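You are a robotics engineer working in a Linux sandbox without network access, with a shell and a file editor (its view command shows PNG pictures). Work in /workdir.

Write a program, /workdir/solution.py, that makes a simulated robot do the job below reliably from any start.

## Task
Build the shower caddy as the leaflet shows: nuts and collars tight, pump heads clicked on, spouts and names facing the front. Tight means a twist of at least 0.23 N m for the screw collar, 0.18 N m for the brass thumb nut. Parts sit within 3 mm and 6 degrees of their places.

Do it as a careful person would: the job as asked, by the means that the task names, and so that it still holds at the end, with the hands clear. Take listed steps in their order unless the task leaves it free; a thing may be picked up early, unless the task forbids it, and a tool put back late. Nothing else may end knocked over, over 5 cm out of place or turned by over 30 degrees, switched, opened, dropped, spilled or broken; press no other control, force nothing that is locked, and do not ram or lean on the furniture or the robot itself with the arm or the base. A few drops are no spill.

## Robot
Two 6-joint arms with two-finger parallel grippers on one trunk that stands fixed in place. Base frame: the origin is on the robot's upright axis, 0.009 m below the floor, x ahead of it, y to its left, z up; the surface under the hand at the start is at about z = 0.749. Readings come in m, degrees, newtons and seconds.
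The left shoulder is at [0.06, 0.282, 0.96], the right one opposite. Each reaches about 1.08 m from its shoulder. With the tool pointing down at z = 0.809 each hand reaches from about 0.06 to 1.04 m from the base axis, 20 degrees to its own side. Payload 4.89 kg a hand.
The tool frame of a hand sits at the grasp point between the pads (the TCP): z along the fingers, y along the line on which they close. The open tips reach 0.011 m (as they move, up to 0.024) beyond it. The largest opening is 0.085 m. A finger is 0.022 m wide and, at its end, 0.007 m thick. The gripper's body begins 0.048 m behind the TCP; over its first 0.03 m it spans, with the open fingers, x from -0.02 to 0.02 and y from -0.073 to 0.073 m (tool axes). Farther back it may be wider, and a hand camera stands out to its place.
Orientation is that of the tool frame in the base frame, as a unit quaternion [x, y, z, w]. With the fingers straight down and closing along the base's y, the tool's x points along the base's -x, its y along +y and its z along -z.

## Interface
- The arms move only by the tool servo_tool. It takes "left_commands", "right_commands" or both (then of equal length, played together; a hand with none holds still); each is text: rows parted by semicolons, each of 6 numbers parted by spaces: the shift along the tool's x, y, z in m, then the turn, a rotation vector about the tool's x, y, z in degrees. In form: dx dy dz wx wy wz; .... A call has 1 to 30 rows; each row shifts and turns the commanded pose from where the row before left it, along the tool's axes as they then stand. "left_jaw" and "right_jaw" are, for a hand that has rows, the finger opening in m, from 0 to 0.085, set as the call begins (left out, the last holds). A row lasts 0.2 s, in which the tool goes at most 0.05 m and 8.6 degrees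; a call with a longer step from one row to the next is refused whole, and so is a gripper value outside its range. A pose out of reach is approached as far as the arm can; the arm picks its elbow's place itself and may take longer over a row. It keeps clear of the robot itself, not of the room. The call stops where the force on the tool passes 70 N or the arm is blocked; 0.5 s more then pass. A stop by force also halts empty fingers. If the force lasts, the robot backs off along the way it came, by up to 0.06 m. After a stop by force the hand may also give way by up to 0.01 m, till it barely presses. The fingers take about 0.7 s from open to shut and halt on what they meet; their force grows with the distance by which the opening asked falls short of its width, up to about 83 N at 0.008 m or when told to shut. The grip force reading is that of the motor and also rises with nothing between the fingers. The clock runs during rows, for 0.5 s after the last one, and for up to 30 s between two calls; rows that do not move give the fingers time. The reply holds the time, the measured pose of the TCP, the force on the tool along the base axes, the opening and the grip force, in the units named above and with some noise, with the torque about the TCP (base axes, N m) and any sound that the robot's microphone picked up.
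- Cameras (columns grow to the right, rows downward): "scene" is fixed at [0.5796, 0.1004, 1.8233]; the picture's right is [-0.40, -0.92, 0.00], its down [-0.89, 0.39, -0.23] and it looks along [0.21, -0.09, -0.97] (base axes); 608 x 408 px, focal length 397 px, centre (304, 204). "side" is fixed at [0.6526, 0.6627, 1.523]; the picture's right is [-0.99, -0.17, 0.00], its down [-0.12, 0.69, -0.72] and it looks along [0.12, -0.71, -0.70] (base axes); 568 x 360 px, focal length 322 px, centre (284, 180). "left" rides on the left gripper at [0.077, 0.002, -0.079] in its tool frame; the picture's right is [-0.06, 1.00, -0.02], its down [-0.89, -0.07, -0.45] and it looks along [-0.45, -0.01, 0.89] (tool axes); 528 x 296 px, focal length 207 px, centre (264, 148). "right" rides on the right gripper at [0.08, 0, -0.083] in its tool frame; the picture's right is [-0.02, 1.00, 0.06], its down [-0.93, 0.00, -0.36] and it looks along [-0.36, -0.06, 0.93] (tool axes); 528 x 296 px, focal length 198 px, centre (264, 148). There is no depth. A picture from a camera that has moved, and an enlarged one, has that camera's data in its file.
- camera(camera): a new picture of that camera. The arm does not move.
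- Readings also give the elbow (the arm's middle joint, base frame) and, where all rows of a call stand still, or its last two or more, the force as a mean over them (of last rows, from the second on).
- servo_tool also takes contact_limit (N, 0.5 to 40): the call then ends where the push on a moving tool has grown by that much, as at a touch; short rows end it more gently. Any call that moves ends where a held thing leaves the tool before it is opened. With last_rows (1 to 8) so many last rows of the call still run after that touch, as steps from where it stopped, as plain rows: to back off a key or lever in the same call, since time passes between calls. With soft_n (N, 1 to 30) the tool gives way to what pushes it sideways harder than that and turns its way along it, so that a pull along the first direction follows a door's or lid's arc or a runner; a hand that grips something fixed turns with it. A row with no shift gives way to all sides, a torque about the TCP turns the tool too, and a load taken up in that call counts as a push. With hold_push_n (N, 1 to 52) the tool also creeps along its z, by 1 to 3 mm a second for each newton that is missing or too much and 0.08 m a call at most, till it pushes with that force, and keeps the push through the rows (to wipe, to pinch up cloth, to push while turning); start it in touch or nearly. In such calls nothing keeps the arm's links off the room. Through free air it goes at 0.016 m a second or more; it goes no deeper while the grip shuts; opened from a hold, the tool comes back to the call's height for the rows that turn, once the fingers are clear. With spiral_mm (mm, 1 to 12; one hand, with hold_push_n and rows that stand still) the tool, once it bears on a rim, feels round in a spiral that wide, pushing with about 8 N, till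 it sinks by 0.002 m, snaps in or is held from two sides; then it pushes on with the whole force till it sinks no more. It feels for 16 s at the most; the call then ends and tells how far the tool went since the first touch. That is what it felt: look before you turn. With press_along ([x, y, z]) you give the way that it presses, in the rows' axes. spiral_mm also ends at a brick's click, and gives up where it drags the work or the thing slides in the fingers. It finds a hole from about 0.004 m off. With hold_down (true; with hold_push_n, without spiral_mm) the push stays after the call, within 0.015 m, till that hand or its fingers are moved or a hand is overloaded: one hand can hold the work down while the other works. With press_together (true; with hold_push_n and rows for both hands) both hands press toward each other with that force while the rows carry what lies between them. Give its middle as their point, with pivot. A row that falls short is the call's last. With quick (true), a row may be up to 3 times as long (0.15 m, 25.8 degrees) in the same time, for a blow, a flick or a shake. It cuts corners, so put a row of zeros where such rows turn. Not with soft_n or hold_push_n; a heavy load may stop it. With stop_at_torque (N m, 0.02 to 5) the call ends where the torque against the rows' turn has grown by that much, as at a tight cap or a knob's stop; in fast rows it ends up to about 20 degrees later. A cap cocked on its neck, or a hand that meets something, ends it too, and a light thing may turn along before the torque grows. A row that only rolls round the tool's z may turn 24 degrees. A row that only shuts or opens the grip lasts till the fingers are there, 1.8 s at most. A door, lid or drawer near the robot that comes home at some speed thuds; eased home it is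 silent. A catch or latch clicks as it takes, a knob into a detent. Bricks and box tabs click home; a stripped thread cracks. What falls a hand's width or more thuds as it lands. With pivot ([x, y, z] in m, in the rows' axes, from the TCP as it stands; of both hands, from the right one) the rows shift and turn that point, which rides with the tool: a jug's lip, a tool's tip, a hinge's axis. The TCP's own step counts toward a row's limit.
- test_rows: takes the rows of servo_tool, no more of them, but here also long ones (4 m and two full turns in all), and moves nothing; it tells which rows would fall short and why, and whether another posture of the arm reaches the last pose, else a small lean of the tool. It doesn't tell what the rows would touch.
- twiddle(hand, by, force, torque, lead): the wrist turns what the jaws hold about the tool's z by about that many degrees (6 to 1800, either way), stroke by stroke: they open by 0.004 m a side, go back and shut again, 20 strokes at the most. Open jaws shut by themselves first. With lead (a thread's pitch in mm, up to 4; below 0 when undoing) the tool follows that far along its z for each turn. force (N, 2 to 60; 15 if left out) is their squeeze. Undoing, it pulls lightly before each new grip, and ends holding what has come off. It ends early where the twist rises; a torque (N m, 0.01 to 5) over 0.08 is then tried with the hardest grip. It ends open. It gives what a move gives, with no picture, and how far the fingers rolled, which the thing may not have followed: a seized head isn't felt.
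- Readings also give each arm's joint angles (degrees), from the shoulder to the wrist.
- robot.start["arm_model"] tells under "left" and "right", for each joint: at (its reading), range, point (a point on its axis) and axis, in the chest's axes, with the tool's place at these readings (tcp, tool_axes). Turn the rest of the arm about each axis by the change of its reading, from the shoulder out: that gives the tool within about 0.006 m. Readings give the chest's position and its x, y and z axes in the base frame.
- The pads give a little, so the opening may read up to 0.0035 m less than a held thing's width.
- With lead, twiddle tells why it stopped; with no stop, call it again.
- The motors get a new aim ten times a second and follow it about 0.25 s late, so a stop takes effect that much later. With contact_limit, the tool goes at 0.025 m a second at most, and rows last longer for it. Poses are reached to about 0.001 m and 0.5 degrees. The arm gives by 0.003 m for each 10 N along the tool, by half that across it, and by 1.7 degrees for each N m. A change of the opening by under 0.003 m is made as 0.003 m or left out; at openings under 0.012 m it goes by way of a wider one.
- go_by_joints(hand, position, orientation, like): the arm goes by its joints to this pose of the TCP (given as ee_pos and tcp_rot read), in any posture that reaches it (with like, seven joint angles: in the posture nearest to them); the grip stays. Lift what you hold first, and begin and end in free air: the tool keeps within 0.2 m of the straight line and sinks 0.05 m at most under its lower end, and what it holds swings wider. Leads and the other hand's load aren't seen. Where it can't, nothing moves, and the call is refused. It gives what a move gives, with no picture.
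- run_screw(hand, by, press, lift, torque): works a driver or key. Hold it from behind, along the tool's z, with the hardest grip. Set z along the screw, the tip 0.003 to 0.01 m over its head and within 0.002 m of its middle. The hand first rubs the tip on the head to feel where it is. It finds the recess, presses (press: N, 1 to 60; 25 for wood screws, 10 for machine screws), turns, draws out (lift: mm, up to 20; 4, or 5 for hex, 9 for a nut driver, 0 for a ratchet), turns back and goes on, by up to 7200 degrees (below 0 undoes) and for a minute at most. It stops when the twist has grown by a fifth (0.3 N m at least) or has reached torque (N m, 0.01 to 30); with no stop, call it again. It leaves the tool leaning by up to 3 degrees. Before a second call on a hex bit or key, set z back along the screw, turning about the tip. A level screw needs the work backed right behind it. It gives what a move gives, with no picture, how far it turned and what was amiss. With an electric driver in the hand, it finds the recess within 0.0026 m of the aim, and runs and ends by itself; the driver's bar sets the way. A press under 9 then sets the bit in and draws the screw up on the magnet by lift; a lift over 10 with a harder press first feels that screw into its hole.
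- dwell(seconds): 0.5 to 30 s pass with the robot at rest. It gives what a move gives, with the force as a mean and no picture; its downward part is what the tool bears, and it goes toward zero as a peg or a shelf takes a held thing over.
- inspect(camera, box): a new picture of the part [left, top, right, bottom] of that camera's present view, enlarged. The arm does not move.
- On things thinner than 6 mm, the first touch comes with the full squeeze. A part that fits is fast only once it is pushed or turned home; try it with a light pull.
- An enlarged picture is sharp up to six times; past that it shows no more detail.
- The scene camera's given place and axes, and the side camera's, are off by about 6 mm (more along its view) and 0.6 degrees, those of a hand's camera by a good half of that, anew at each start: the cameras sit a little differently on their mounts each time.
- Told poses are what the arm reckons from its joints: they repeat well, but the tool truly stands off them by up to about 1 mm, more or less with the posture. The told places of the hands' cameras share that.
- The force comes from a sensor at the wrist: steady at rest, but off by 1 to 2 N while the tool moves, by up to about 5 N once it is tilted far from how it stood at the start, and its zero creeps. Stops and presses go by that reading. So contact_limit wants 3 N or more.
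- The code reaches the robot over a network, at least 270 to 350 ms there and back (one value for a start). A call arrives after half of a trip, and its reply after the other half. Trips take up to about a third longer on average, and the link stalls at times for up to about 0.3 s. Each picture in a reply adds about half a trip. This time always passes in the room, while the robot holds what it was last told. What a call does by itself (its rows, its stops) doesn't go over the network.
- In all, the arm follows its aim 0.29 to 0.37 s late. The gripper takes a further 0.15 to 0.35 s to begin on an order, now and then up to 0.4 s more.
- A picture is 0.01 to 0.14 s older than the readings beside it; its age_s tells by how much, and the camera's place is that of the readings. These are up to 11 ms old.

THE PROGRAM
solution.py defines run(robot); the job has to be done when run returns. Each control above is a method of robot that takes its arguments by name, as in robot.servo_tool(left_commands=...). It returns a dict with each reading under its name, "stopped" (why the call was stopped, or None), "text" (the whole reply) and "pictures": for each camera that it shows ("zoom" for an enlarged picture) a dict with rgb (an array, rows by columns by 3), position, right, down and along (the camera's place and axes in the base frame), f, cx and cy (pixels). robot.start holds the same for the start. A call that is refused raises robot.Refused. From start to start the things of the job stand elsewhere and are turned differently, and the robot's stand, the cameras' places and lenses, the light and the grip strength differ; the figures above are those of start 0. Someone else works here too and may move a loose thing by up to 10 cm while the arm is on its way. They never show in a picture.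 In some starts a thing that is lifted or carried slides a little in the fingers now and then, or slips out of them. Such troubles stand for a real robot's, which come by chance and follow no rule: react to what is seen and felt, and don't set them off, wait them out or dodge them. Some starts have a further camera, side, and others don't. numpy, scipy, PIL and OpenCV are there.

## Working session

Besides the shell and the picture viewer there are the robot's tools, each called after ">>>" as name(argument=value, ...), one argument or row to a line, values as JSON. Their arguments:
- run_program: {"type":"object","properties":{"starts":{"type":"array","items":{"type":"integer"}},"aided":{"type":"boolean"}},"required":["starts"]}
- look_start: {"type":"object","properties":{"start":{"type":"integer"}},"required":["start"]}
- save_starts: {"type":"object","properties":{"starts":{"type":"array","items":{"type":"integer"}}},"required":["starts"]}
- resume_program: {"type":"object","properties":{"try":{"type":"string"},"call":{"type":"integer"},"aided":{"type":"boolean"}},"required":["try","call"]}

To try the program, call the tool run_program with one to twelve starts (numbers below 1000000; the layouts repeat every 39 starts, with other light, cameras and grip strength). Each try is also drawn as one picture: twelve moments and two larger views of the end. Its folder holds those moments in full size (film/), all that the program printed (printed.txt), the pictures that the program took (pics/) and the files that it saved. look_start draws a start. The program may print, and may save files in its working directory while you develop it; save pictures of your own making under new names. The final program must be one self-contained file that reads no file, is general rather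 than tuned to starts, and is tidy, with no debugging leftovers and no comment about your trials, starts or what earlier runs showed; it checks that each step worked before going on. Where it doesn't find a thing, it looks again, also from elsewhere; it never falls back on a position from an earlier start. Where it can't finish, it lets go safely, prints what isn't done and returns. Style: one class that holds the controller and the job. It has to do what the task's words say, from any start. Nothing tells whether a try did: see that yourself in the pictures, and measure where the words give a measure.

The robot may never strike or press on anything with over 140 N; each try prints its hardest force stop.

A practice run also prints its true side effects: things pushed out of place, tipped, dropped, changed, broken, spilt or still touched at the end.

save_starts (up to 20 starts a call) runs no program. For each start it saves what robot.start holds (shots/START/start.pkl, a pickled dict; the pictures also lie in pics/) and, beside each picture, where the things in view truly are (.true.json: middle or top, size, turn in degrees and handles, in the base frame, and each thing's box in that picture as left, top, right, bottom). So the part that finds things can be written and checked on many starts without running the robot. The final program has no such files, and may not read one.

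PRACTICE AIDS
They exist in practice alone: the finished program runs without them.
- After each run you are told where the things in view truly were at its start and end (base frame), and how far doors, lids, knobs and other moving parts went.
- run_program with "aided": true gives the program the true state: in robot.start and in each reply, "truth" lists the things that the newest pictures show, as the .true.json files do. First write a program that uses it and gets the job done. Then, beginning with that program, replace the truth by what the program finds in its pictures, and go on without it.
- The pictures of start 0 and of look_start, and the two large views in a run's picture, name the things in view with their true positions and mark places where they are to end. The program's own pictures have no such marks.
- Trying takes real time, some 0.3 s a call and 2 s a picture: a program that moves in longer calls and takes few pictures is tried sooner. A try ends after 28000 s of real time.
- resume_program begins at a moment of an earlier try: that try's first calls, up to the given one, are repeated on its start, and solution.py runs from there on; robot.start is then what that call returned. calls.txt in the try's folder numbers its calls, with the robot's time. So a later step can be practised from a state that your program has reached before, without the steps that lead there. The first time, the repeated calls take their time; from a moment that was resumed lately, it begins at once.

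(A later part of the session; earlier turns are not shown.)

>>> run_program(
  starts=[264,254],
)

```text
start 264: the program ran to its end; ended at 143 s after 67 calls; force stops 0; side effects: none; picture: runs/070_start264/film.png
truly, at the start (base frame, m): caddy base middle [0.928, -0.141, 0.797], turned -109.0 degrees; green caddy bottle middle [0.91, 0.184, 0.794], turned -28.0 degrees; dip tube pump middle [0.871, -0.337, 0.813], turned -164.0 degrees; green name plate middle [0.761, -0.547, 0.751], turned 84.0 degrees; orange caddy bottle middle [0.873, 0.279, 0.794], turned 107.0 degrees; dip tube pump middle [0.857, -0.392, 0.813], turned -127.0 degrees; orange name plate middle [0.78, -0.377, 0.751], turned 84.0 degrees; pink caddy bottle middle [1.06, 0.13, 0.794], turned 7.0 degrees; dip tube pump middle [0.843, -0.448, 0.813], turned -16.0 degrees; pink name plate middle [0.771, -0.462, 0.751], turned 84.0 degrees; lock plate middle [0.759, -0.148, 0.745], turned -108.0 degrees; white drip tray middle [0.67, -0.064, 0.74], turned 85.0 degrees; screw collar middle [0.861, 0.134, 0.738], turned -36.0 degrees; pump head middle [0.803, 0.067, 0.741], turned -50.0 degrees; screw collar middle [0.753, 0.154, 0.738], turned -61.0 degrees; pump head middle [0.877, 0.094, 0.741], turned 140.0 degrees
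truly, at the end (base frame, m): caddy base middle [0.9, -0.121, 0.797], turned -111.0 degrees; green caddy bottle middle [0.91, 0.184, 0.794], turned -28.0 degrees; dip tube pump middle [0.871, -0.337, 0.813], turned -164.0 degrees; green name plate middle [0.761, -0.547, 0.751], turned 84.0 degrees; orange caddy bottle middle [0.873, 0.279, 0.794], turned 107.0 degrees; dip tube pump middle [0.857, -0.392, 0.813], turned -127.0 degrees; orange name plate middle [0.78, -0.377, 0.751], turned 84.0 degrees; pink caddy bottle middle [1.06, 0.13, 0.794], turned 7.0 degrees; dip tube pump middle [0.843, -0.448, 0.813], turned -16.0 degrees; pink name plate middle [0.771, -0.462, 0.751], turned 84.0 degrees; lock plate middle [0.926, -0.131, 0.842], turned -111.0 degrees; white drip tray middle [0.67, -0.064, 0.74], turned 85.0 degrees; screw collar middle [0.861, 0.134, 0.738], turned -36.0 degrees; pump head middle [0.803, 0.067, 0.741], turned -50.0 degrees; screw collar middle [0.753, 0.154, 0.738], turned -61.0 degrees; pump head middle [0.877, 0.094, 0.741], turned 140.0 degrees
The caddy is built.

start 254: the program ran to its end; ended at 140 s after 67 calls; force stops 0; side effects: none; picture: runs/070_start254/film.png
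truly, at the start (base frame, m): caddy base middle [0.903, -0.027, 0.8], turned -69.0 degrees; green caddy bottle middle [0.934, 0.282, 0.797], turned 122.0 degrees; dip tube pump middle [0.787, -0.27, 0.814], turned -42.0 degrees; green name plate middle [0.691, -0.332, 0.758], turned 88.0 degrees; orange caddy bottle middle [0.891, 0.214, 0.797], turned 103.0 degrees; dip tube pump middle [0.825, -0.304, 0.814], turned -128.0 degrees; orange name plate middle [0.693, -0.254, 0.758], turned 88.0 degrees; pink caddy bottle middle [0.751, 0.472, 0.797], turned 103.0 degrees; dip tube pump middle [0.863, -0.337, 0.814], turned 33.0 degrees; pink name plate middle [0.688, -0.409, 0.758], turned 88.0 degrees; lock plate middle [0.687, -0.078, 0.754], turned 94.0 degrees; white drip tray middle [0.622, 0.064, 0.748], turned -93.0 degrees; screw collar middle [0.797, 0.22, 0.746], turned -86.0 degrees; pump head middle [0.837, 0.338, 0.748], turned 36.0 degrees; screw collar middle [0.612, -0.216, 0.746], turned -101.0 degrees; pump head middle [0.726, 0.16, 0.748], turned -172.0 degrees
truly, at the end (base frame, m): caddy base middle [0.837, -0.022, 0.8], turned -88.0 degrees; green caddy bottle middle [0.934, 0.282, 0.797], turned 122.0 degrees; dip tube pump middle [0.787, -0.27, 0.814], turned -42.0 degrees; green name plate middle [0.691, -0.332, 0.758], turned 88.0 degrees; orange caddy bottle middle [0.891, 0.214, 0.797], turned 103.0 degrees; dip tube pump middle [0.825, -0.304, 0.814], turned -128.0 degrees; orange name plate middle [0.693, -0.254, 0.758], turned 88.0 degrees; pink caddy bottle middle [0.751, 0.472, 0.797], turned 103.0 degrees; dip tube pump middle [0.863, -0.337, 0.814], turned 33.0 degrees; pink name plate middle [0.688, -0.409, 0.758], turned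 88.0 degrees; lock plate middle [0.863, -0.021, 0.841], turned 93.0 degrees; white drip tray middle [0.622, 0.064, 0.748], turned -93.0 degrees; screw collar middle [0.797, 0.22, 0.746], turned -86.0 degrees; pump head middle [0.837, 0.338, 0.748], turned 36.0 degrees; screw collar middle [0.612, -0.216, 0.746], turned -101.0 degrees; pump head middle [0.726, 0.16, 0.748], turned -172.0 degrees
The caddy is built.
```

```bash
cd /workdir; ls runs | tail -5; for d in runs/070_*; do echo $d; grep -n -i -E "heft|grip plate|sag" $d/log.txt | head -20; done; cat src/*.py > solution.py; awk 'length>120' solution.py | wc -l; python3 -m py_compile solution.py && wc -l solution.py
```

```text
069_start265
069_start266
069_start268
070_start254
070_start264
runs/070_start254
32: 117.5 #57 grip plate 0.86 foot [0.3 0.2 0. ] [-0.1  0.   0. ]
runs/070_start264
32: 119.5 #57 grip plate 0.73 foot [ 0.3  0.  -0.3] [-0.1 -0.3 -0.1]
0
2236 solution.py
```

```bash
cd /workdir; grep -n -A32 "def heft" src/*.py; grep -n -A14 "def lever" src/*.py; grep -n -B12 -A12 "self.heft" src/*.py
```

```text
src/f_move.py:229:    def heft(self, grasp):
src/f_move.py-230-        """Lifts a long thing that is held off its middle a little. If it sags, such grasps are not used again."""
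src/f_move.py-231-        hand, thing, offset = self.held.hand, self.held.thing, self.held.offset
src/f_move.py-232-        self.steer(hand, moved(self.tool(hand), 35 * Z))
src/f_move.py-233-        clear = self.check_grip(self.close_up(hand, apply(self.in_hand(), thing.corners), 15))
src/f_move.py-234-        if clear < 0.45 or length(turn_between(offset, self.held.offset)) > 4:
src/f_move.py-235-            self.held.offset = offset
src/f_move.py-236-            self.grasps[thing.name] = [other for other in self.grasps[thing.name] if lever(other) < lever(grasp)]
src/f_move.py-237-            raise RuntimeError(f"the {thing.name} sags in the fingers")
src/f_move.py-238-
src/f_move.py-239-    def missed(self, thing, reason):
src/f_move.py-240-        if thing.astray:
src/f_move.py-241-            self.lose(thing, thing.pose)
src/f_move.py-242-        raise RuntimeError(f"the {thing.name} was not gripped: {reason}")
src/f_move.py-243-
src/f_move.py-244-    def carry(self, pose):
src/f_move.py-245-        self.travel(self.held.hand, pose @ inverse(self.held.offset))
src/f_move.py-246-        self.held.thing.pose = self.in_hand()
src/f_move.py-247-
src/f_move.py-248-    def in_hand(self):
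src/f_move.py-249-        return self.tool(self.held.hand) @ self.held.offset
src/f_move.py-250-
src/f_move.py-251-    def dropped(self):
src/f_move.py-252-        thing = self.held.thing
src/f_move.py-253-        self.lose(thing, self.in_hand())
src/f_move.py-254-        self.held = None
src/f_move.py-255-        raise RuntimeError(f"the {thing.name} has slipped out of the fingers")
src/f_move.py-256-
src/f_move.py-257-    def check_grip(self, view):
src/f_move.py-258-        """Measures how the held thing sits in the fingers. Returns how clearly it is seen."""
src/f_move.py-259-        held, thing, tool = self.held, self.held.thing, self.tool(self.held.hand)
src/f_move.py-260-        give = min(self.gap(held.hand) / held.width, 1) if thing.name == "bottle" else 1
src/f_move.py-261-        squash = tool @ np.diag([1, give, 1, 1]) @ inverse(tool)
src/d_plan.py:92:def lever(grasp):
src/d_plan.py-93-    """How far a grasp across a long thing lies from its middle."""
src/d_plan.py-94-    return abs(grasp.point[0]) if grasp.closing % 180 else 0
src/d_plan.py-95-
src/d_plan.py-96-
src/d_plan.py-97-def strain(hand, tools, opening, charts, lift):
src/d_plan.py-98-    """A cost for each tool pose, for reach and for tight quarters; infinite where the hand cannot get there."""
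src/d_plan.py-99-    low, high = posture(hand, tools), posture(hand, moved(tools, lift * Z))
src/d_plan.py-100-    span = np.maximum(low.span, high.span)
src/d_plan.py-101-    cost = np.maximum(span - 770, 0) / 3 + (low.spin / 60) ** 2 + 60 * abs(tools[:, 2, 1])
src/d_plan.py-102-    cost[(span > FULL_SPAN) | (span < 300) | (abs(low.spin) > FULL_SPIN) | (lean(tools) > FULL_LEAN)] = np.inf
src/d_plan.py-103-    live = np.isfinite(cost)
src/d_plan.py-104-    fingers = apply(tools[live], skin(finger_shape(opening), 6))
src/d_plan.py-105-    body = np.concatenate([apply(tools[live], HAND_SKIN), low.underside[live]], axis=1)
src/d_plan.py-106-    for points, margin, room, price in ((fingers, 2, 0.3, np.inf), (fingers, 5, 0.3, 12), (fingers, 10, 0.3, 4),
src/f_move.py-215-        asked = width - np.clip(thing.kind.force / self.strength + 0.5, 4, 12)
src/f_move.py-216-        self.jaws(hand, asked)
src/f_move.py-217-        if not -4.5 < self.gap(hand) - width < 2.5 or self.gap(hand) < 1.5 < width / 2:
src/f_move.py-218-            self.missed(thing, "it is not between the fingers")
src/f_move.py-219-        squeeze = np.clip(self.gap(hand) - asked, 3, 8) if asked > 0 else 8
src/f_move.py-220-        self.strength = self.reading[f"{hand}_gripper_force"] / squeeze
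src/f_move.py-221-        offset = inverse(self.tool(hand)) @ thing.pose
src/f_move.py-222-        nominal = inverse(plan.pick.pose)
src/f_move.py-223-        offset = moved(inverse(plan.place.pose), apply(offset - nominal, plan.pick.point) * (1, 0, 1))
src/f_move.py-224-        self.held = Record(thing=thing, hand=hand, offset=offset, point=plan.place.point, width=width,
src/f_move.py-225-                           origin=self.tool(hand) @ offset, misses=[])
src/f_move.py-226-        if thing.name in self.LONG and lever(plan.pick):
src/f_move.py:227:            self.heft(plan.pick)
src/f_move.py-228-
src/f_move.py-229-    def heft(self, grasp):
src/f_move.py-230-        """Lifts a long thing that is held off its middle a little. If it sags, such grasps are not used again."""
src/f_move.py-231-        hand, thing, offset = self.held.hand, self.held.thing, self.held.offset
src/f_move.py-232-        self.steer(hand, moved(self.tool(hand), 35 * Z))
src/f_move.py-233-        clear = self.check_grip(self.close_up(hand, apply(self.in_hand(), thing.corners), 15))
src/f_move.py-234-        if clear < 0.45 or length(turn_between(offset, self.held.offset)) > 4:
src/f_move.py-235-            self.held.offset = offset
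src/f_move.py-236-            self.grasps[thing.name] = [other for other in self.grasps[thing.name] if lever(other) < lever(grasp)]
src/f_move.py-237-            raise RuntimeError(f"the {thing.name} sags in the fingers")
src/f_move.py-238-
src/f_move.py-239-    def missed(self, thing, reason):
```

```bash
cd /workdir; sed -n 20,45p runs/070_start264/log.txt | cut -c1-220; grep -n "LONG" src/*.py; grep -n -i -B2 -A22 "def plate" src/b_parts.py | head -90
```

```text
  87.9 #44 HOVER plate light [ 760. -148.  741.] h71.6 t0.0 right tilt -10 closing 0 180 at [-36.    0.    3.6] cost 206
  97.4 #45   . l 26 [ 417.2  598.  1097.3] F [0.4 0.7 0.1] T -0.1 0.05 0.01 gap 42.5 0 e110 s-46
 102.8 #46   . r 20 right=0.0585 [ 729.3 -240.2  899.5] F [ 0.3 -0.5 -0.2] T 0.1 0.01 -0.01 gap 58.3 0 e92 s23
 105.1 #48   . r 4 [ 747.5 -182.1  899.7] F [ 0.6 -0.4  0.2] T 0.09 0.06 0.0 gap 58.3 0 e84 s28
 105.1 #49 fit plate light 0.92 [ 759.9 -148.1  741.2] h71.6 t0.0 moved [-0.1 -0.   0.3] [ 0. -0. -0.] [49, 47]
 108.4 #50   . r 6 [ 748.  -182.6  785.4] F [0.5 0.2 0.7] T 0.0 0.08 -0.01 gap 58.3 0 e89 s28
 110.4 #51   . r 5 conta=6 [ 747.7 -181.4  766.2] F [ 0.3 -0.1  0.6] T 0.05 0.03 -0.01 gap 58.3 0 e89 s28
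 110.4 #51 feel False [0.  0.5 0.6]
 110.4 #52 fit plate light 0.90 [ 760.3 -148.6  741.4] h71.6 t0.1 moved [ 0.4 -0.5  0.2] [ 0.  -0.  -0.1] [52]
 113.5 #53   . r 1 right=0.0355 [ 747.7 -181.8  766.3] F [ 0.7 -0.2  0.7] T -0.07 0.14 0.01 gap 43.9 72 e89 s28
 117.2 #54   . r 13 [ 934.8 -107.9  899.5] F [ 0.5 -0.1 -1.1] T -0.01 0.09 -0.01 gap 43.9 72 e20 s33
 119.5 #56   . r 4 [ 913.2 -163.8  899.1] F [ 0.6  0.1 -1.5] T -0.03 0.1 -0.02 gap 43.9 72 e41 s30
 119.5 #57 grip plate 0.73 foot [ 0.3  0.  -0.3] [-0.1 -0.3 -0.1]
 119.5 #57 fit base light 0.82 [ 900.9 -121.4  730.5] h-111.2 t0.0 moved [-0.2 -1.2  0.3] [ 0. -0. -0.] [57, 55]
 123.0 #58   . r 1 [ 914.1 -165.3  892.1] F [ 0.5  0.3 -1.7] T -0.08 0.08 -0.03 gap 43.9 72 e40 s30
 127.3 #59   . r 15 conta=4 [ 913.2 -164.8  864. ] F [ 0.9 -0.6 -1.2] T 0.05 0.12 0.0 gap 43.9 72 e43 s30 stopped in row 15 (right hand): the force on the tool changed by as much as was asked
 127.3 #59 feel True [-0.5  0.2  0.7]
 127.3 #59 SEEK True [-0.4  0.1 -0.4] [-0.2 -0.3  0.1]
 128.8 #60   . r 1 right=0.0529 [ 913.3 -164.9  864.2] F [ 1.1 -0.1 -0.1] T 0.04 0.14 -0.01 gap 52.7 0 e43 s30
 130.5 #61   . r 3 [ 913.4 -164.7  904. ] F [ 0.   0.4 -0.4] T -0.03 -0.02 -0.02 gap 52.7 0 e40 s30
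 132.9 #63   . r 4 [ 892.  -221.2  904.6] F [ 0.5  0.2 -0.5] T 0.0 0.05 -0.01 gap 52.7 0 e52 s27
 132.9 #64 fit plate light 0.83 [ 926.9 -131.   839.3] h-111.2 t0.0 moved [-0.8  0.8 -0.2] [ 0.  -0.  -0.1] [62, 64]
 135.5 #65   . r 1 right=0.0617 [ 892.  -221.1  904.6] F [ 0.3  0.5 -0.2] T -0.04 0.03 -0.02 gap 61.9 1 e52 s27
 137.0 #66   . r 3 [ 892.1 -220.9  933.8] F [ 0.4  0.3 -0.1] T 0.0 0.05 -0.03 gap 61.9 0 e50 s27
 143.0 #67   . l 22 left_=0.085 right=0.085 [ 420.   600.1 1100. ] F [-0.5  0.1 -0.3] T -0.01 -0.08 0.01 gap 84.8 0 e109 s-46
 143.0 #67 END real 196 cpu 42
src/e_look.py:12:    LONG = ("tray", "plate")
src/e_look.py:206:        for roll in range(-45, 46, 10) if thing.name in self.LONG else ():
src/e_look.py:299:        shifted = (thing.name in self.LONG and thing is not self.landmark()
src/e_look.py:601:        for fit in sorted(fits, key=lambda fit: -fit.clear - fit.weakest * (fit.name in self.LONG)):
src/f_move.py:206:        hand, width, doubt = plan.hand, plan.pick.width, thing.astray * (5 if thing.name in self.LONG else 2)
src/f_move.py:213:        if thing.name in self.LONG:
src/f_move.py:226:        if thing.name in self.LONG and lever(plan.pick):
```

```bash
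cd /workdir; grep -n -A42 "^def grasps_of\|^def grasps\|^def grasp" src/d_plan.py | head -110
```

```text
69:def grasps(thing, scale):
70-    """All tool poses, in the thing's frame, that pinch it. Those of one family differ only by its symmetry."""
71-    found, outside = [], skin(thing.shape, 16)
72-    for hold in thing.kind.grips:
73-        closing, tilt = (grid.ravel() for grid in np.meshgrid(np.r_[hold.closing, hold.closing + 180], hold.tilts))
74-        fingers = finger_shape(hold.width * scale + 2)
75-        sin, cos = abs(np.sin(np.radians(tilt))), np.cos(np.radians(tilt))
76-        aside = np.maximum(11 - hold.room * scale / (2 * sin + 1e-9), 0)
77-        depth = (hold.room * scale - (11 - aside) * sin) / cos
78-        on_pad = np.c_[-np.sign(tilt) * aside, 0 * tilt, tip(hold.width * scale) - depth]
79-        poses = (frame(hold.point * scale, hold.roll * Y) @ about(Z, closing - 90) @ about(Y, 180 + hold.flip + tilt)
80-                 @ frame(-on_pad))
81-        blinding = np.maximum(75 - distance(abs(thing.shape), apply(poses, CAMERA)), 0)
82-        costs = hold.cost + 0.5 * abs(tilt) + 2 * blinding
83-        found += [Record(pose=pose, hold=hold, point=hold.point * scale, width=hold.width * scale, closing=turn,
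84-                         tilt=slant, cost=cost,
85-                         family=(*np.round(back[:3, 3], 1), slant + hold.flip, turn % (360 // thing.kind.sides)))
86-                  for pose, back, turn, slant, cost in zip(poses, inverse(poses), closing, tilt, costs)
87-                  if distance(HAND_SHAPE, apply(back, outside)).min() > 6
88-                  and (hold.flip % 180 == 0 or distance(fingers, apply(back, outside)).min() > 0)]
89-    return found
90-
91-
92-def lever(grasp):
93-    """How far a grasp across a long thing lies from its middle."""
94-    return abs(grasp.point[0]) if grasp.closing % 180 else 0
95-
96-
97-def strain(hand, tools, opening, charts, lift):
98-    """A cost for each tool pose, for reach and for tight quarters; infinite where the hand cannot get there."""
99-    low, high = posture(hand, tools), posture(hand, moved(tools, lift * Z))
100-    span = np.maximum(low.span, high.span)
101-    cost = np.maximum(span - 770, 0) / 3 + (low.spin / 60) ** 2 + 60 * abs(tools[:, 2, 1])
102-    cost[(span > FULL_SPAN) | (span < 300) | (abs(low.spin) > FULL_SPIN) | (lean(tools) > FULL_LEAN)] = np.inf
103-    live = np.isfinite(cost)
104-    fingers = apply(tools[live], skin(finger_shape(opening), 6))
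105-    body = np.concatenate([apply(tools[live], HAND_SKIN), low.underside[live]], axis=1)
106-    for points, margin, room, price in ((fingers, 2, 0.3, np.inf), (fingers, 5, 0.3, 12), (fingers, 10, 0.3, 4),
107-                                        (body, 10, 6, np.inf), (body, 20, 16, 10)):
108-        cost[live] += np.where(headroom(charts[margin], points) < room, price, 0)
109-    return cost
110-
111-
```

```bash
cd /workdir; grep -n -i -A14 '"tray"\s*:\|"plate"\s*:\|tray=\|plate=' src/b_parts.py | head -80; grep -n -A6 "^def grip" src/b_parts.py
```

```text
15:    "tray": block(100, 18, 0, 18, r=6) + hollow(98, 16, 2, 18, r=4),
16-    "bottle": turned([(0, 6.6), (2, 8.6), (89.6, 8.6), (93.9, 7.5), (97.1, 4.4), (98.2, 0.1)], a=15.5, b=15.5)
17-    + turned([(98.2, 12), (121.6, 12), (122.6, 11)]) + bore(8.5, 60, 122.6),
18:    "plate": block(138, 21, 0, 6) + sum((bore(13.35, 0, 6, x) for x in COLUMNS), [])
19-    + sum((bore(3.42, 0, 6, x) for x in POSTS), []),
20-    "nut": turned([(0, 7), (5, 7), (5, 11.7), (6, 12.7), (14, 12.7), (15, 11.7)]) + bore(3.2, 0, 15),
21-    "pump": turned([(0, 2.5), (65, 2.5), (77, 7.5), (101.5, 7.5), (101.5, 10), (103.5, 10), (103.5, 11.6),
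22-                    (105.5, 11.6), (105.5, 6.5), (121, 6.5), (123, 5), (123, 3.5), (139, 3.5), (140, 2.5)]),
23-    "collar": turned([(0, 15), (1, 16), (14.6, 16), (15.6, 15)]) + bore(7.2, 12, 15.6)
24-    + turned([(0, 13), (12, 13)], sign=-2),
25-    "head": turned([(0, 10.5), (9, 10.5), (17, 11.6), (19.5, 10.9)]) + block(3.7, 17.5, 13, 17.6, y=-25.7),
26-    "name": block(26, 2, 0, 28),
27-    "caddy": block(142, 66, 0, 34) + block(96, 26, 34, 176, y=ROW) + block(139, 13, 34, 130, y=ROW),
28-    "groove": block(70, 18, -6, 8) + hollow(70, 2.8, 0.01, 8),
29-    "rack": block(90, 18, 101, 111) + block(5, 18, 8, 101, x=85) + block(5, 18, 8, 101, x=-85)
30-    + block(90, 28, 0, 8),
31-}
32-
--
66:    "plate": kind("light", 2, [grip((x, 0, 3.5), 90, 42, 2.8, (x / 17) ** 4) for x in (0, -35, 35, -70, 70)]
67-                  + [grip((x, 0, 3.5), 0, 43.3, 2.8, 200, tilt=30) for x in (-35, 35)],
68-                  entry=24, doubt=(1.5, 1.5, 1), stands=(12, 0)),
69:    "tray": kind("light", 2, [grip((x, 0, 16), 90, 36, 3.2, abs(x) / 6) for x in (0, -40, 40)]
70-                 + [grip((0, 0, 12), 90, 36, 8, 15)] + [grip((0, y, 15), 90, 2, 4, 150) for y in (-17, 17)]
71-                 + [grip((x, 0, 16), 0, 2, 9, 250, tilt=20) for x in (-99, 99)],
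72-                 force=28, entry=6, seated=2.8, play=0.8, doubt=(1.8, 1.3, 1)),
73-    "rack": kind("wood", 2),
74-    "groove": kind("wood", 2),
75-    "bottle": kind(None, 4, [grip((0, 0, z), flats, 24, 9, 2 * (z - 113) + cost) for z in (113, 118)
76-                             for flats, cost in (((0, 90), 0), ((30, 60, 120, 150), 6))]
77-                   + sideways((0, 0, 70), (0, 90), 48.2, 10) + sideways((0, 0, 25), (0, 90), 48.2, 10),
78-                   force=45, entry=12, seated=8.5, play=0.8, doubt=(1.5, 1.5, 1), lies=(90 * X,)),
79-    "pump": kind("light", ROUND, [grip((0, 0, 114), ANY, 13, 7), grip((0, 0, 132), ANY, 7, 7, 25)]
80-                 + sideways((0, 0, 35), LEVEL, 5, 4) + sideways((0, 0, 84), LEVEL, 15, 6)
81-                 + sideways((0, 0, 118), LEVEL, 13, 6),
82-                 entry=104, seated=12, play=1.5, push=10, stands=(10,), lies=(85 * X,)),
83-    "name": kind(None, 1, [grip((0, 0, 22), 0, 52, 6), grip((0, 0, 25), 0, 52, 4, 5)]
34:def grip(point, closing, width, room, cost=0, flip=0, roll=0, tilt=50):
35-    """A pinch at a point, along each closing direction, that may reach `room` past it and lean by up to `tilt`.
36-
37-    With flip 180 it comes from below; with roll 90 it closes on the thing's top and bottom.
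38-    """
39-    return Record(point=np.array(point, float), closing=np.atleast_1d(closing), width=width, room=room,
40-                  cost=cost, flip=flip, roll=roll, tilts=range(-tilt, tilt + 1, 5))
```

```bash
cd /workdir; cat dev/mk.sh; ls runs/070_start264; tail -30 runs/070_start264/solution.py 2>/dev/null; grep -n -A45 "def build" src/g_job.py; tail -40 dev/harness.py
```

```text
#!/bin/bash
# dev build: solution.py = src + harness (+ optional extra line)
cd /workdir; cat src/*.py dev/harness.py > solution.py; echo "$1" >> solution.py; python3 -m py_compile solution.py
calls.txt
film
film.png
log.txt
ov
pics
printed.txt
solution.py
_wrap('stopover', None, lambda s, m, r, *a: r and _say('STOP', _P(r[0])))
_wrap('lettered', None, lambda s, m, r, v, t: _say('NAME', t.colour, turn_between(t.pose, r)))
_wrap("twist", None, lambda s, m, r, *a: _S.tw.append(round(float(r), 2))); _S.tw = []
_wrap('tighten', lambda s, *a: _S.tw.clear(), lambda s, m, r, h, *a: _say('TIGHT', r, 'grip %.0f' % s.reading[h + '_gripper_force'], *_S.tw))
_wrap('find_caddy', lambda s, *a: s.base.pose, lambda s, m, r, *a: _say('FOLLOW', (s.base.pose - m)[:3, 3], turn_between(m, s.base.pose)))
for _n in ('take', 'insert', 'screw', 'click_on', 'bring_base', 'put_down', 'build'): _wrap(_n)
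def run(robot):
    c = _S.c = CaddyBuilder(_R(robot))
    if 'STEPS' in globals(): c.steps = [c.steps[i] for i in STEPS]
    if globals().get('LAX'):
        CaddyBuilder.screw = lambda s, t: setattr(t, 'fast', True); ps = c.persist
        def lax(s, a):
            r = ps(a)
            if not r and a == c.install:
                k = c.left_to_do()[0]; _say('!!! GAVE UP', k.name); ps(c.free_hands)
                if k.name in ('tray', 'bottle', 'plate'): return False
                c.steps = [x for x in c.steps if x is not k and not (k.name == 'pump' and x.name in ('collar', 'head') and x.place[0] == k.place[0])]; return True
            return r
        CaddyBuilder.persist = lax
    try: c.build()
    except Exception: print('\n'.join(l[:110] for l in _tb.format_exc().split('\n') if '^^' not in l and '~~' not in l)[-700:]); return
    _say('END real %.0f cpu %.0f' % (_t.time() - _S.t0, _t.process_time())); _dump(c, 'end')
def resumed(robot, run, tag):
    """builder with the pickled state of an earlier run"""
    d = '/workdir/runs/' + run.replace('_', '_start') + '/ov/'; r = _R(robot); now = robot.start
    r.start = _p.load(open('/workdir/shots/%d/start.pkl' % (int(run.split('_')[1]) % 39), 'rb')); c = _S.c = CaddyBuilder(r)
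    vars(c).update(_p.load(open(d + 'first.pkl', 'rb'))); vars(c).update(_p.load(open(d + ('%04d' % tag if isinstance(tag, int) else tag) + '.pkl', 'rb'))); c.note(now); _S.k = 0
    for t in c.things: vars(t).update({k: v for k, v in vars(c.new_thing(t.name, t.colour)).items() if k not in ('pose', 'seat', 'checked', 'fast', 'astray') or not hasattr(t, k)})
    _dump(c, 'first'); return c
STEPS=[4]; KINDS["plate"].grips = KINDS["plate"].grips[3:]
285:    def build(self):
286-        if self.persist(self.first_look) and self.persist(self.bring_base):
287-            for _ in range(2 * len(self.steps)):
288-                if not self.left_to_do() or not self.persist(self.install):
289-                    break
290-        self.persist(self.withdraw)
291-        left = [" ".join(filter(None, (step.colour, step.name))) for step in self.left_to_do()]
292-        print("Not done: " + ", ".join(left) if left else "The caddy is built.")
293-
294-
295-def run(robot):
296-    CaddyBuilder(robot).build()
_wrap('examine', None, _ex)
_travel = CaddyBuilder.travel; _S.rng = None
def _tr(s, hand, goal, jaw=None):
    D = globals().get('DROP', [])
    if s.held and s.held.thing.name in D and not hasattr(s.held.thing, 'ex') and not s.held.thing.astray:
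        D.remove(s.held.thing.name); _S.rng = _S.rng or np.random.default_rng(int(s.table * 1000)); way = s.path(hand, goal, s.gap(hand))
        k = min(int(_S.rng.integers(4, 13)), max(len(way) - 2, 1)); s.lead(hand, way[:k]); _say('DROP', s.held.thing.name, _P(s.in_hand()))
        s.lead(hand, way[k:k + 4] or way[-1:], jaw=s.gap(hand) + 9); s.dropped()
    _travel(s, hand, goal, jaw)
CaddyBuilder.travel = _tr
_wrap('straighten', lambda s, t: _say('STRAIGHTEN', s.righting(t)), lambda s, m, r, t: _say('STRAIGHT', s.righting(t)))
_wrap('stopover', None, lambda s, m, r, *a: r and _say('STOP', _P(r[0])))
_wrap('lettered', None, lambda s, m, r, v, t: _say('NAME', t.colour, turn_between(t.pose, r)))
_wrap("twist", None, lambda s, m, r, *a: _S.tw.append(round(float(r), 2))); _S.tw = []
_wrap('tighten', lambda s, *a: _S.tw.clear(), lambda s, m, r, h, *a: _say('TIGHT', r, 'grip %.0f' % s.reading[h + '_gripper_force'], *_S.tw))
_wrap('find_caddy', lambda s, *a: s.base.pose, lambda s, m, r, *a: _say('FOLLOW', (s.base.pose - m)[:3, 3], turn_between(m, s.base.pose)))
for _n in ('take', 'insert', 'screw', 'click_on', 'bring_base', 'put_down', 'build'): _wrap(_n)
def run(robot):
    c = _S.c = CaddyBuilder(_R(robot))
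    if 'STEPS' in globals(): c.steps = [c.steps[i] for i in STEPS]
    if globals().get('LAX'):
        CaddyBuilder.screw = lambda s, t: setattr(t, 'fast', True); ps = c.persist
        def lax(s, a):
            r = ps(a)
            if not r and a == c.install:
                k = c.left_to_do()[0]; _say('!!! GAVE UP', k.name); ps(c.free_hands)
                if k.name in ('tray', 'bottle', 'plate'): return False
                c.steps = [x for x in c.steps if x is not k and not (k.name == 'pump' and x.name in ('collar', 'head') and x.place[0] == k.place[0])]; return True
            return r
        CaddyBuilder.persist = lax
    try: c.build()
    except Exception: print('\n'.join(l[:110] for l in _tb.format_exc().split('\n') if '^^' not in l and '~~' not in l)[-700:]); return
    _say('END real %.0f cpu %.0f' % (_t.time() - _S.t0, _t.process_time())); _dump(c, 'end')
def resumed(robot, run, tag):
    """builder with the pickled state of an earlier run"""
    d = '/workdir/runs/' + run.replace('_', '_start') + '/ov/'; r = _R(robot); now = robot.start
    r.start = _p.load(open('/workdir/shots/%d/start.pkl' % (int(run.split('_')[1]) % 39), 'rb')); c = _S.c = CaddyBuilder(r)
    vars(c).update(_p.load(open(d + 'first.pkl', 'rb'))); vars(c).update(_p.load(open(d + ('%04d' % tag if isinstance(tag, int) else tag) + '.pkl', 'rb'))); c.note(now); _S.k = 0
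    for t in c.things: vars(t).update({k: v for k, v in vars(c.new_thing(t.name, t.colour)).items() if k not in ('pose', 'seat', 'checked', 'fast', 'astray') or not hasattr(t, k)})
    _dump(c, 'first'); return c
```

```bash
cd /workdir; grep -h "HOVER \(plate\|tray\)" runs/06[457]_*/log.txt | sed -E 's/.*HOVER (plate|tray).*closing ([0-9]+) .* at \[ *([-0-9.]+) .*/\1 \2 \3/' | awk '{x=$3<0?-$3:$3; print $1, $2%180, int(x/10)*10}' | sort | uniq -c; dev/mk.sh 'STEPS=[0,4]; KINDS["plate"].grips = KINDS["plate"].grips[1:3]; KINDS["tray"].grips = KINDS["tray"].grips[1:3]'
```

```text
      1 plate 0 30
     21 plate 90 0
      5 plate 90 30
      1 plate 90 60
     28 tray 90 0
```

>>> run_program(
  starts=[263,264,265,266],
)

```text
start 263: the program ran to its end; ended at 210 s after 105 calls; force stops 0; side effects: none; picture: runs/071_start263/film.png
truly, at the start (base frame, m): caddy base middle [0.896, 0.002, 0.8], turned 91.0 degrees; green caddy bottle middle [0.796, 0.218, 0.797], turned 124.0 degrees; dip tube pump middle [0.846, -0.287, 0.815], turned -76.0 degrees; green name plate middle [0.787, -0.404, 0.756], turned -84.0 degrees; orange caddy bottle middle [0.946, 0.203, 0.797], turned 83.0 degrees; dip tube pump middle [0.859, -0.339, 0.815], turned -76.0 degrees; orange name plate middle [0.771, -0.244, 0.756], turned -84.0 degrees; pink caddy bottle middle [1.046, 0.305, 0.797], turned -133.0 degrees; dip tube pump middle [0.872, -0.39, 0.815], turned -159.0 degrees; pink name plate middle [0.779, -0.324, 0.756], turned 96.0 degrees; lock plate middle [0.744, -0.05, 0.751], turned 104.0 degrees; white drip tray middle [0.657, -0.018, 0.746], turned -87.0 degrees; screw collar middle [0.733, 0.2, 0.744], turned -114.0 degrees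; pump head middle [0.677, 0.159, 0.747], turned 143.0 degrees; screw collar middle [0.821, 0.296, 0.744], turned -73.0 degrees; pump head middle [0.677, 0.323, 0.747], turned 5.0 degrees
truly, at the end (base frame, m): caddy base middle [0.852, 0.0, 0.8], turned -76.0 degrees; green caddy bottle middle [0.796, 0.218, 0.797], turned 124.0 degrees; dip tube pump middle [0.846, -0.287, 0.815], turned -76.0 degrees; green name plate middle [0.787, -0.404, 0.756], turned -84.0 degrees; orange caddy bottle middle [0.946, 0.203, 0.797], turned 83.0 degrees; dip tube pump middle [0.859, -0.339, 0.815], turned -76.0 degrees; orange name plate middle [0.771, -0.244, 0.756], turned -84.0 degrees; pink caddy bottle middle [1.046, 0.305, 0.797], turned -133.0 degrees; dip tube pump middle [0.872, -0.39, 0.815], turned -159.0 degrees; pink name plate middle [0.779, -0.324, 0.756], turned 96.0 degrees; lock plate middle [0.878, 0.006, 0.843], turned 104.0 degrees; white drip tray middle [0.829, -0.006, 0.753], turned -76.0 degrees; screw collar middle [0.733, 0.2, 0.744], turned -114.0 degrees; pump head middle [0.677, 0.159, 0.747], turned 143.0 degrees; screw collar middle [0.821, 0.296, 0.744], turned -73.0 degrees; pump head middle [0.677, 0.323, 0.747], turned 5.0 degrees
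The caddy is built.

start 264: the program ran to its end; ended at 175 s after 90 calls; force stops 0; side effects: none; picture: runs/071_start264/film.png
truly, at the start (base frame, m): caddy base middle [0.928, -0.141, 0.797], turned -109.0 degrees; green caddy bottle middle [0.91, 0.184, 0.794], turned -28.0 degrees; dip tube pump middle [0.871, -0.337, 0.813], turned -164.0 degrees; green name plate middle [0.761, -0.547, 0.751], turned 84.0 degrees; orange caddy bottle middle [0.873, 0.279, 0.794], turned 107.0 degrees; dip tube pump middle [0.857, -0.392, 0.813], turned -127.0 degrees; orange name plate middle [0.78, -0.377, 0.751], turned 84.0 degrees; pink caddy bottle middle [1.06, 0.13, 0.794], turned 7.0 degrees; dip tube pump middle [0.843, -0.448, 0.813], turned -16.0 degrees; pink name plate middle [0.771, -0.462, 0.751], turned 84.0 degrees; lock plate middle [0.759, -0.148, 0.745], turned -108.0 degrees; white drip tray middle [0.67, -0.064, 0.74], turned 85.0 degrees; screw collar middle [0.861, 0.134, 0.738], turned -36.0 degrees; pump head middle [0.803, 0.067, 0.741], turned -50.0 degrees; screw collar middle [0.753, 0.154, 0.738], turned -61.0 degrees; pump head middle [0.877, 0.094, 0.741], turned 140.0 degrees
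truly, at the end (base frame, m): caddy base middle [0.909, -0.121, 0.797], turned -105.0 degrees; green caddy bottle middle [0.91, 0.184, 0.794], turned -28.0 degrees; dip tube pump middle [0.871, -0.337, 0.813], turned -164.0 degrees; green name plate middle [0.761, -0.547, 0.751], turned 84.0 degrees; orange caddy bottle middle [0.873, 0.279, 0.794], turned 107.0 degrees; dip tube pump middle [0.857, -0.392, 0.813], turned -127.0 degrees; orange name plate middle [0.78, -0.377, 0.751], turned 84.0 degrees; pink caddy bottle middle [1.06, 0.13, 0.794], turned 7.0 degrees; dip tube pump middle [0.843, -0.448, 0.813], turned -16.0 degrees; pink name plate middle [0.771, -0.462, 0.751], turned 84.0 degrees; lock plate middle [0.937, -0.129, 0.842], turned -104.0 degrees; white drip tray middle [0.884, -0.115, 0.747], turned 75.0 degrees; screw collar middle [0.861, 0.134, 0.738], turned -36.0 degrees; pump head middle [0.803, 0.067, 0.741], turned -50.0 degrees; screw collar middle [0.753, 0.154, 0.738], turned -61.0 degrees; pump head middle [0.877, 0.094, 0.741], turned 140.0 degrees
The caddy is built.

start 265: the program ran to its end; ended at 249 s after 138 calls; force stops 0; side effects: none; picture: runs/071_start265/film.png
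truly, at the start (base frame, m): caddy base middle [0.893, 0.029, 0.806], turned -85.0 degrees; green caddy bottle middle [0.809, 0.409, 0.803], turned 7.0 degrees; dip tube pump middle [0.901, -0.211, 0.821], turned 96.0 degrees; green name plate middle [0.777, -0.344, 0.762], turned -82.0 degrees; orange caddy bottle middle [0.902, 0.25, 0.803], turned -15.0 degrees; dip tube pump middle [0.922, -0.261, 0.821], turned 36.0 degrees; orange name plate middle [0.765, -0.264, 0.762], turned 98.0 degrees; pink caddy bottle middle [0.714, 0.444, 0.803], turned 62.0 degrees; dip tube pump middle [0.942, -0.311, 0.821], turned -40.0 degrees; pink name plate middle [0.789, -0.425, 0.762], turned -82.0 degrees; lock plate middle [0.713, 0.033, 0.758], turned -85.0 degrees; white drip tray middle [0.644, 0.041, 0.751], turned -86.0 degrees; screw collar middle [0.666, 0.308, 0.75], turned -76.0 degrees; pump head middle [0.622, 0.193, 0.752], turned -45.0 degrees; screw collar middle [0.759, 0.276, 0.75], turned -113.0 degrees; pump head middle [0.78, 0.319, 0.752], turned 25.0 degrees
truly, at the end (base frame, m): caddy base middle [0.838, 0.003, 0.806], turned -86.0 degrees; green caddy bottle middle [0.809, 0.409, 0.803], turned 7.0 degrees; dip tube pump middle [0.901, -0.211, 0.821], turned 96.0 degrees; green name plate middle [0.777, -0.344, 0.762], turned -82.0 degrees; orange caddy bottle middle [0.902, 0.25, 0.803], turned -15.0 degrees; dip tube pump middle [0.922, -0.261, 0.821], turned 36.0 degrees; orange name plate middle [0.765, -0.264, 0.762], turned 98.0 degrees; pink caddy bottle middle [0.714, 0.444, 0.803], turned 62.0 degrees; dip tube pump middle [0.942, -0.311, 0.821], turned -40.0 degrees; pink name plate middle [0.789, -0.425, 0.762], turned -82.0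 degrees; lock plate middle [0.866, 0.004, 0.849], turned -86.0 degrees; white drip tray middle [0.814, 0.001, 0.758], turned -86.0 degrees; screw collar middle [0.666, 0.308, 0.75], turned -76.0 degrees; pump head middle [0.622, 0.193, 0.752], turned -45.0 degrees; screw collar middle [0.759, 0.276, 0.75], turned -113.0 degrees; pump head middle [0.78, 0.319, 0.752], turned 25.0 degrees
Mishap: the tray has slipped out of the fingers
The caddy is built.

start 266: the program ran to its end; ended at 245 s after 138 calls; force stops 0; side effects: none; picture: runs/071_start266/film.png
truly, at the start (base frame, m): caddy base middle [0.86, -0.054, 0.795], turned -103.0 degrees; green caddy bottle middle [0.814, 0.391, 0.792], turned -26.0 degrees; dip tube pump middle [0.933, -0.266, 0.809], turned -15.0 degrees; green name plate middle [0.751, -0.445, 0.753], turned 80.0 degrees; orange caddy bottle middle [0.902, 0.412, 0.792], turned -106.0 degrees; dip tube pump middle [0.92, -0.316, 0.809], turned 54.0 degrees; orange name plate middle [0.764, -0.368, 0.753], turned -100.0 degrees; pink caddy bottle middle [0.947, 0.277, 0.792], turned 116.0 degrees; dip tube pump middle [0.907, -0.366, 0.809], turned 21.0 degrees; pink name plate middle [0.778, -0.291, 0.753], turned -100.0 degrees; lock plate middle [0.638, 0.039, 0.749], turned 88.0 degrees; white drip tray middle [0.724, -0.064, 0.742], turned 74.0 degrees; screw collar middle [0.844, 0.17, 0.741], turned -127.0 degrees; pump head middle [0.605, -0.32, 0.743], turned 171.0 degrees; screw collar middle [0.821, 0.248, 0.741], turned 69.0 degrees; pump head middle [0.628, 0.318, 0.743], turned -99.0 degrees
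truly, at the end (base frame, m): caddy base middle [0.766, -0.021, 0.795], turned -104.0 degrees; green caddy bottle middle [0.814, 0.391, 0.792], turned -26.0 degrees; dip tube pump middle [0.933, -0.266, 0.809], turned -15.0 degrees; green name plate middle [0.751, -0.445, 0.753], turned 80.0 degrees; orange caddy bottle middle [0.902, 0.412, 0.792], turned -106.0 degrees; dip tube pump middle [0.92, -0.316, 0.809], turned 54.0 degrees; orange name plate middle [0.764, -0.368, 0.753], turned -100.0 degrees; pink caddy bottle middle [0.947, 0.277, 0.792], turned 116.0 degrees; dip tube pump middle [0.907, -0.366, 0.809], turned 21.0 degrees; pink name plate middle [0.778, -0.291, 0.753], turned -100.0 degrees; lock plate middle [0.791, -0.027, 0.836], turned 76.0 degrees; white drip tray middle [0.743, -0.016, 0.749], turned 76.0 degrees; screw collar middle [0.844, 0.17, 0.741], turned -127.0 degrees; pump head middle [0.605, -0.32, 0.743], turned 171.0 degrees; screw collar middle [0.821, 0.248, 0.741], turned 69.0 degrees; pump head middle [0.628, 0.318, 0.743], turned -99.0 degrees
The caddy is built.
```

```bash
cd /workdir; for d in runs/071_*; do echo $d; grep -E "grip (plate|tray)|HOVER (plate|tray)|Mishap|slip|sag" $d/log.txt | cut -c1-170; done
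```

```text
runs/071_start263
 130.1 #60 HOVER tray light [657.8 -17.6 738.4] h92.9 t0.0 left tilt 0 closing 270 90 at [38.7  0.  15.5] cost 9
 149.5 #70 grip tray 0.90 foot [-0.  -0.3  0.4] [0.  0.4 0.1]
 154.6 #74 grip tray 0.85 foot [0.  0.  0.2] [ 0.   0.2 -0.1]
 165.8 #81 HOVER plate light [744.1 -50.3 750. ] h104.1 t0.0 left tilt -15 closing 270 90 at [33.9  0.   3.4] cost 27
 181.7 #91 grip plate 0.82 foot [-0.4 -0.1  0.3] [-0. -0.  0.]
 187.3 #95 grip plate 0.76 foot [-0.1  0.   0.2] [-0.  0. -0.]
runs/071_start264
  86.7 #44 HOVER tray light [670.9 -64.  729.5] h84.7 t0.0 right tilt 0 closing 90 270 at [-41.1   0.   16.5] cost 9
 113.1 #55 grip tray 0.84 foot [-0.   0.2  0.2] [ 0.   0.3 -0.3]
 118.4 #59 grip tray 0.79 foot [-0.3 -0.2  0.2] [0.  0.4 0.2]
 129.6 #66 HOVER plate light [ 760.1 -148.   741.9] h71.6 t0.0 right tilt -15 closing 90 270 at [-36.    0.    3.6] cost 33
 145.9 #76 grip plate 0.86 foot [-0.4 -0.  -0.1] [-0.  -0.1 -0.1]
 151.8 #80 grip plate 0.78 foot [-0. -0. -0.] [-0.  0. -0.]
runs/071_start265
  89.9 #44 HOVER tray light [645.4  40.8 743. ] h94.4 t0.0 left tilt 0 closing 270 90 at [39.1  0.  15.7] cost 9
 109.7 #54 grip tray 0.78 foot [-0.  -0.2 -0.1] [ 0.  -0.1  0.1]
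 112.3 #55 !!! insert RuntimeError('the tray has slipped out of the fingers')
 164.9 #93 HOVER tray light [696.1  23.1 761.1] h91.9 t0.5 left tilt 0 closing 270 90 at [39.1  0.  15.7] cost 10
 188.4 #103 grip tray 0.75 foot [ 0.3 -0.3  0.1] [0.  0.2 0.4]
 193.9 #107 grip tray 0.78 foot [ 0.1 -0.1  0.1] [ 0.   0.1 -0.1]
 205.0 #114 HOVER plate light [713.5  32.5 755.7] h95.2 t0.0 left tilt -15 closing 270 90 at [34.2  0.   3.4] cost 29
 220.5 #124 grip plate 0.82 foot [-0.2 -0.4  0.2] [0.1 0.1 0.4]
 225.9 #128 grip plate 0.71 foot [0.1 0.1 0.1] [0. 0. 0.]
runs/071_start266
  23.3 #32 HOVER tray light [724.5 -63.6 733.8] h73.9 t0.0 right tilt 0 closing 90 270 at [37.6  0.  15. ] cost 7
  72.6 #42 grip tray 0.89 foot [0.1 0.1 0.2] [ 0.  -0.1 -0.1]
  78.0 #44 grip tray 0.88 foot [0.1 0.  0. ] [-0.   0.   0.1]
 155.9 #92 HOVER tray light [ 648.  -492.   734.1] h150.0 t0.0 right tilt 0 closing 270 270 at [-37.6   0.   15. ] cost 7
 180.8 #103 grip tray 0.89 foot [ 0.  -0.1 -0.1] [-0.   0.1 -0.2]
 188.4 #107 grip tray 0.88 foot [-0.   0.1  0.1] [-0.  -0.1 -0. ]
 199.7 #114 HOVER plate light [637.9  40.  746.6] h88.4 t0.0 right tilt 0 closing 90 270 at [32.9  0.   3.3] cost 20
 216.4 #124 grip plate 0.92 foot [-0.1  0.1  0.2] [0.  0.  0.1]
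 221.9 #128 grip plate 0.82 foot [0.1 0.  0.3] [-0.  -0.2 -0. ]
```

```bash
cd /workdir; cat src/*.py > solution.py; awk 'length>120' solution.py | wc -l; python3 -m py_compile solution.py && wc -l solution.py; md5sum solution.py; cp -r src dev/src_072; grep -n -E "open\(|pickle|import " solution.py
```

```text
0
2236 solution.py
b2d251a349f3b5dfed671892e067aff0  solution.py
7:import itertools
8:from types import SimpleNamespace as Record
10:import cv2
11:import numpy as np
12:from scipy import ndimage
13:from scipy.spatial.transform import Rotation
```

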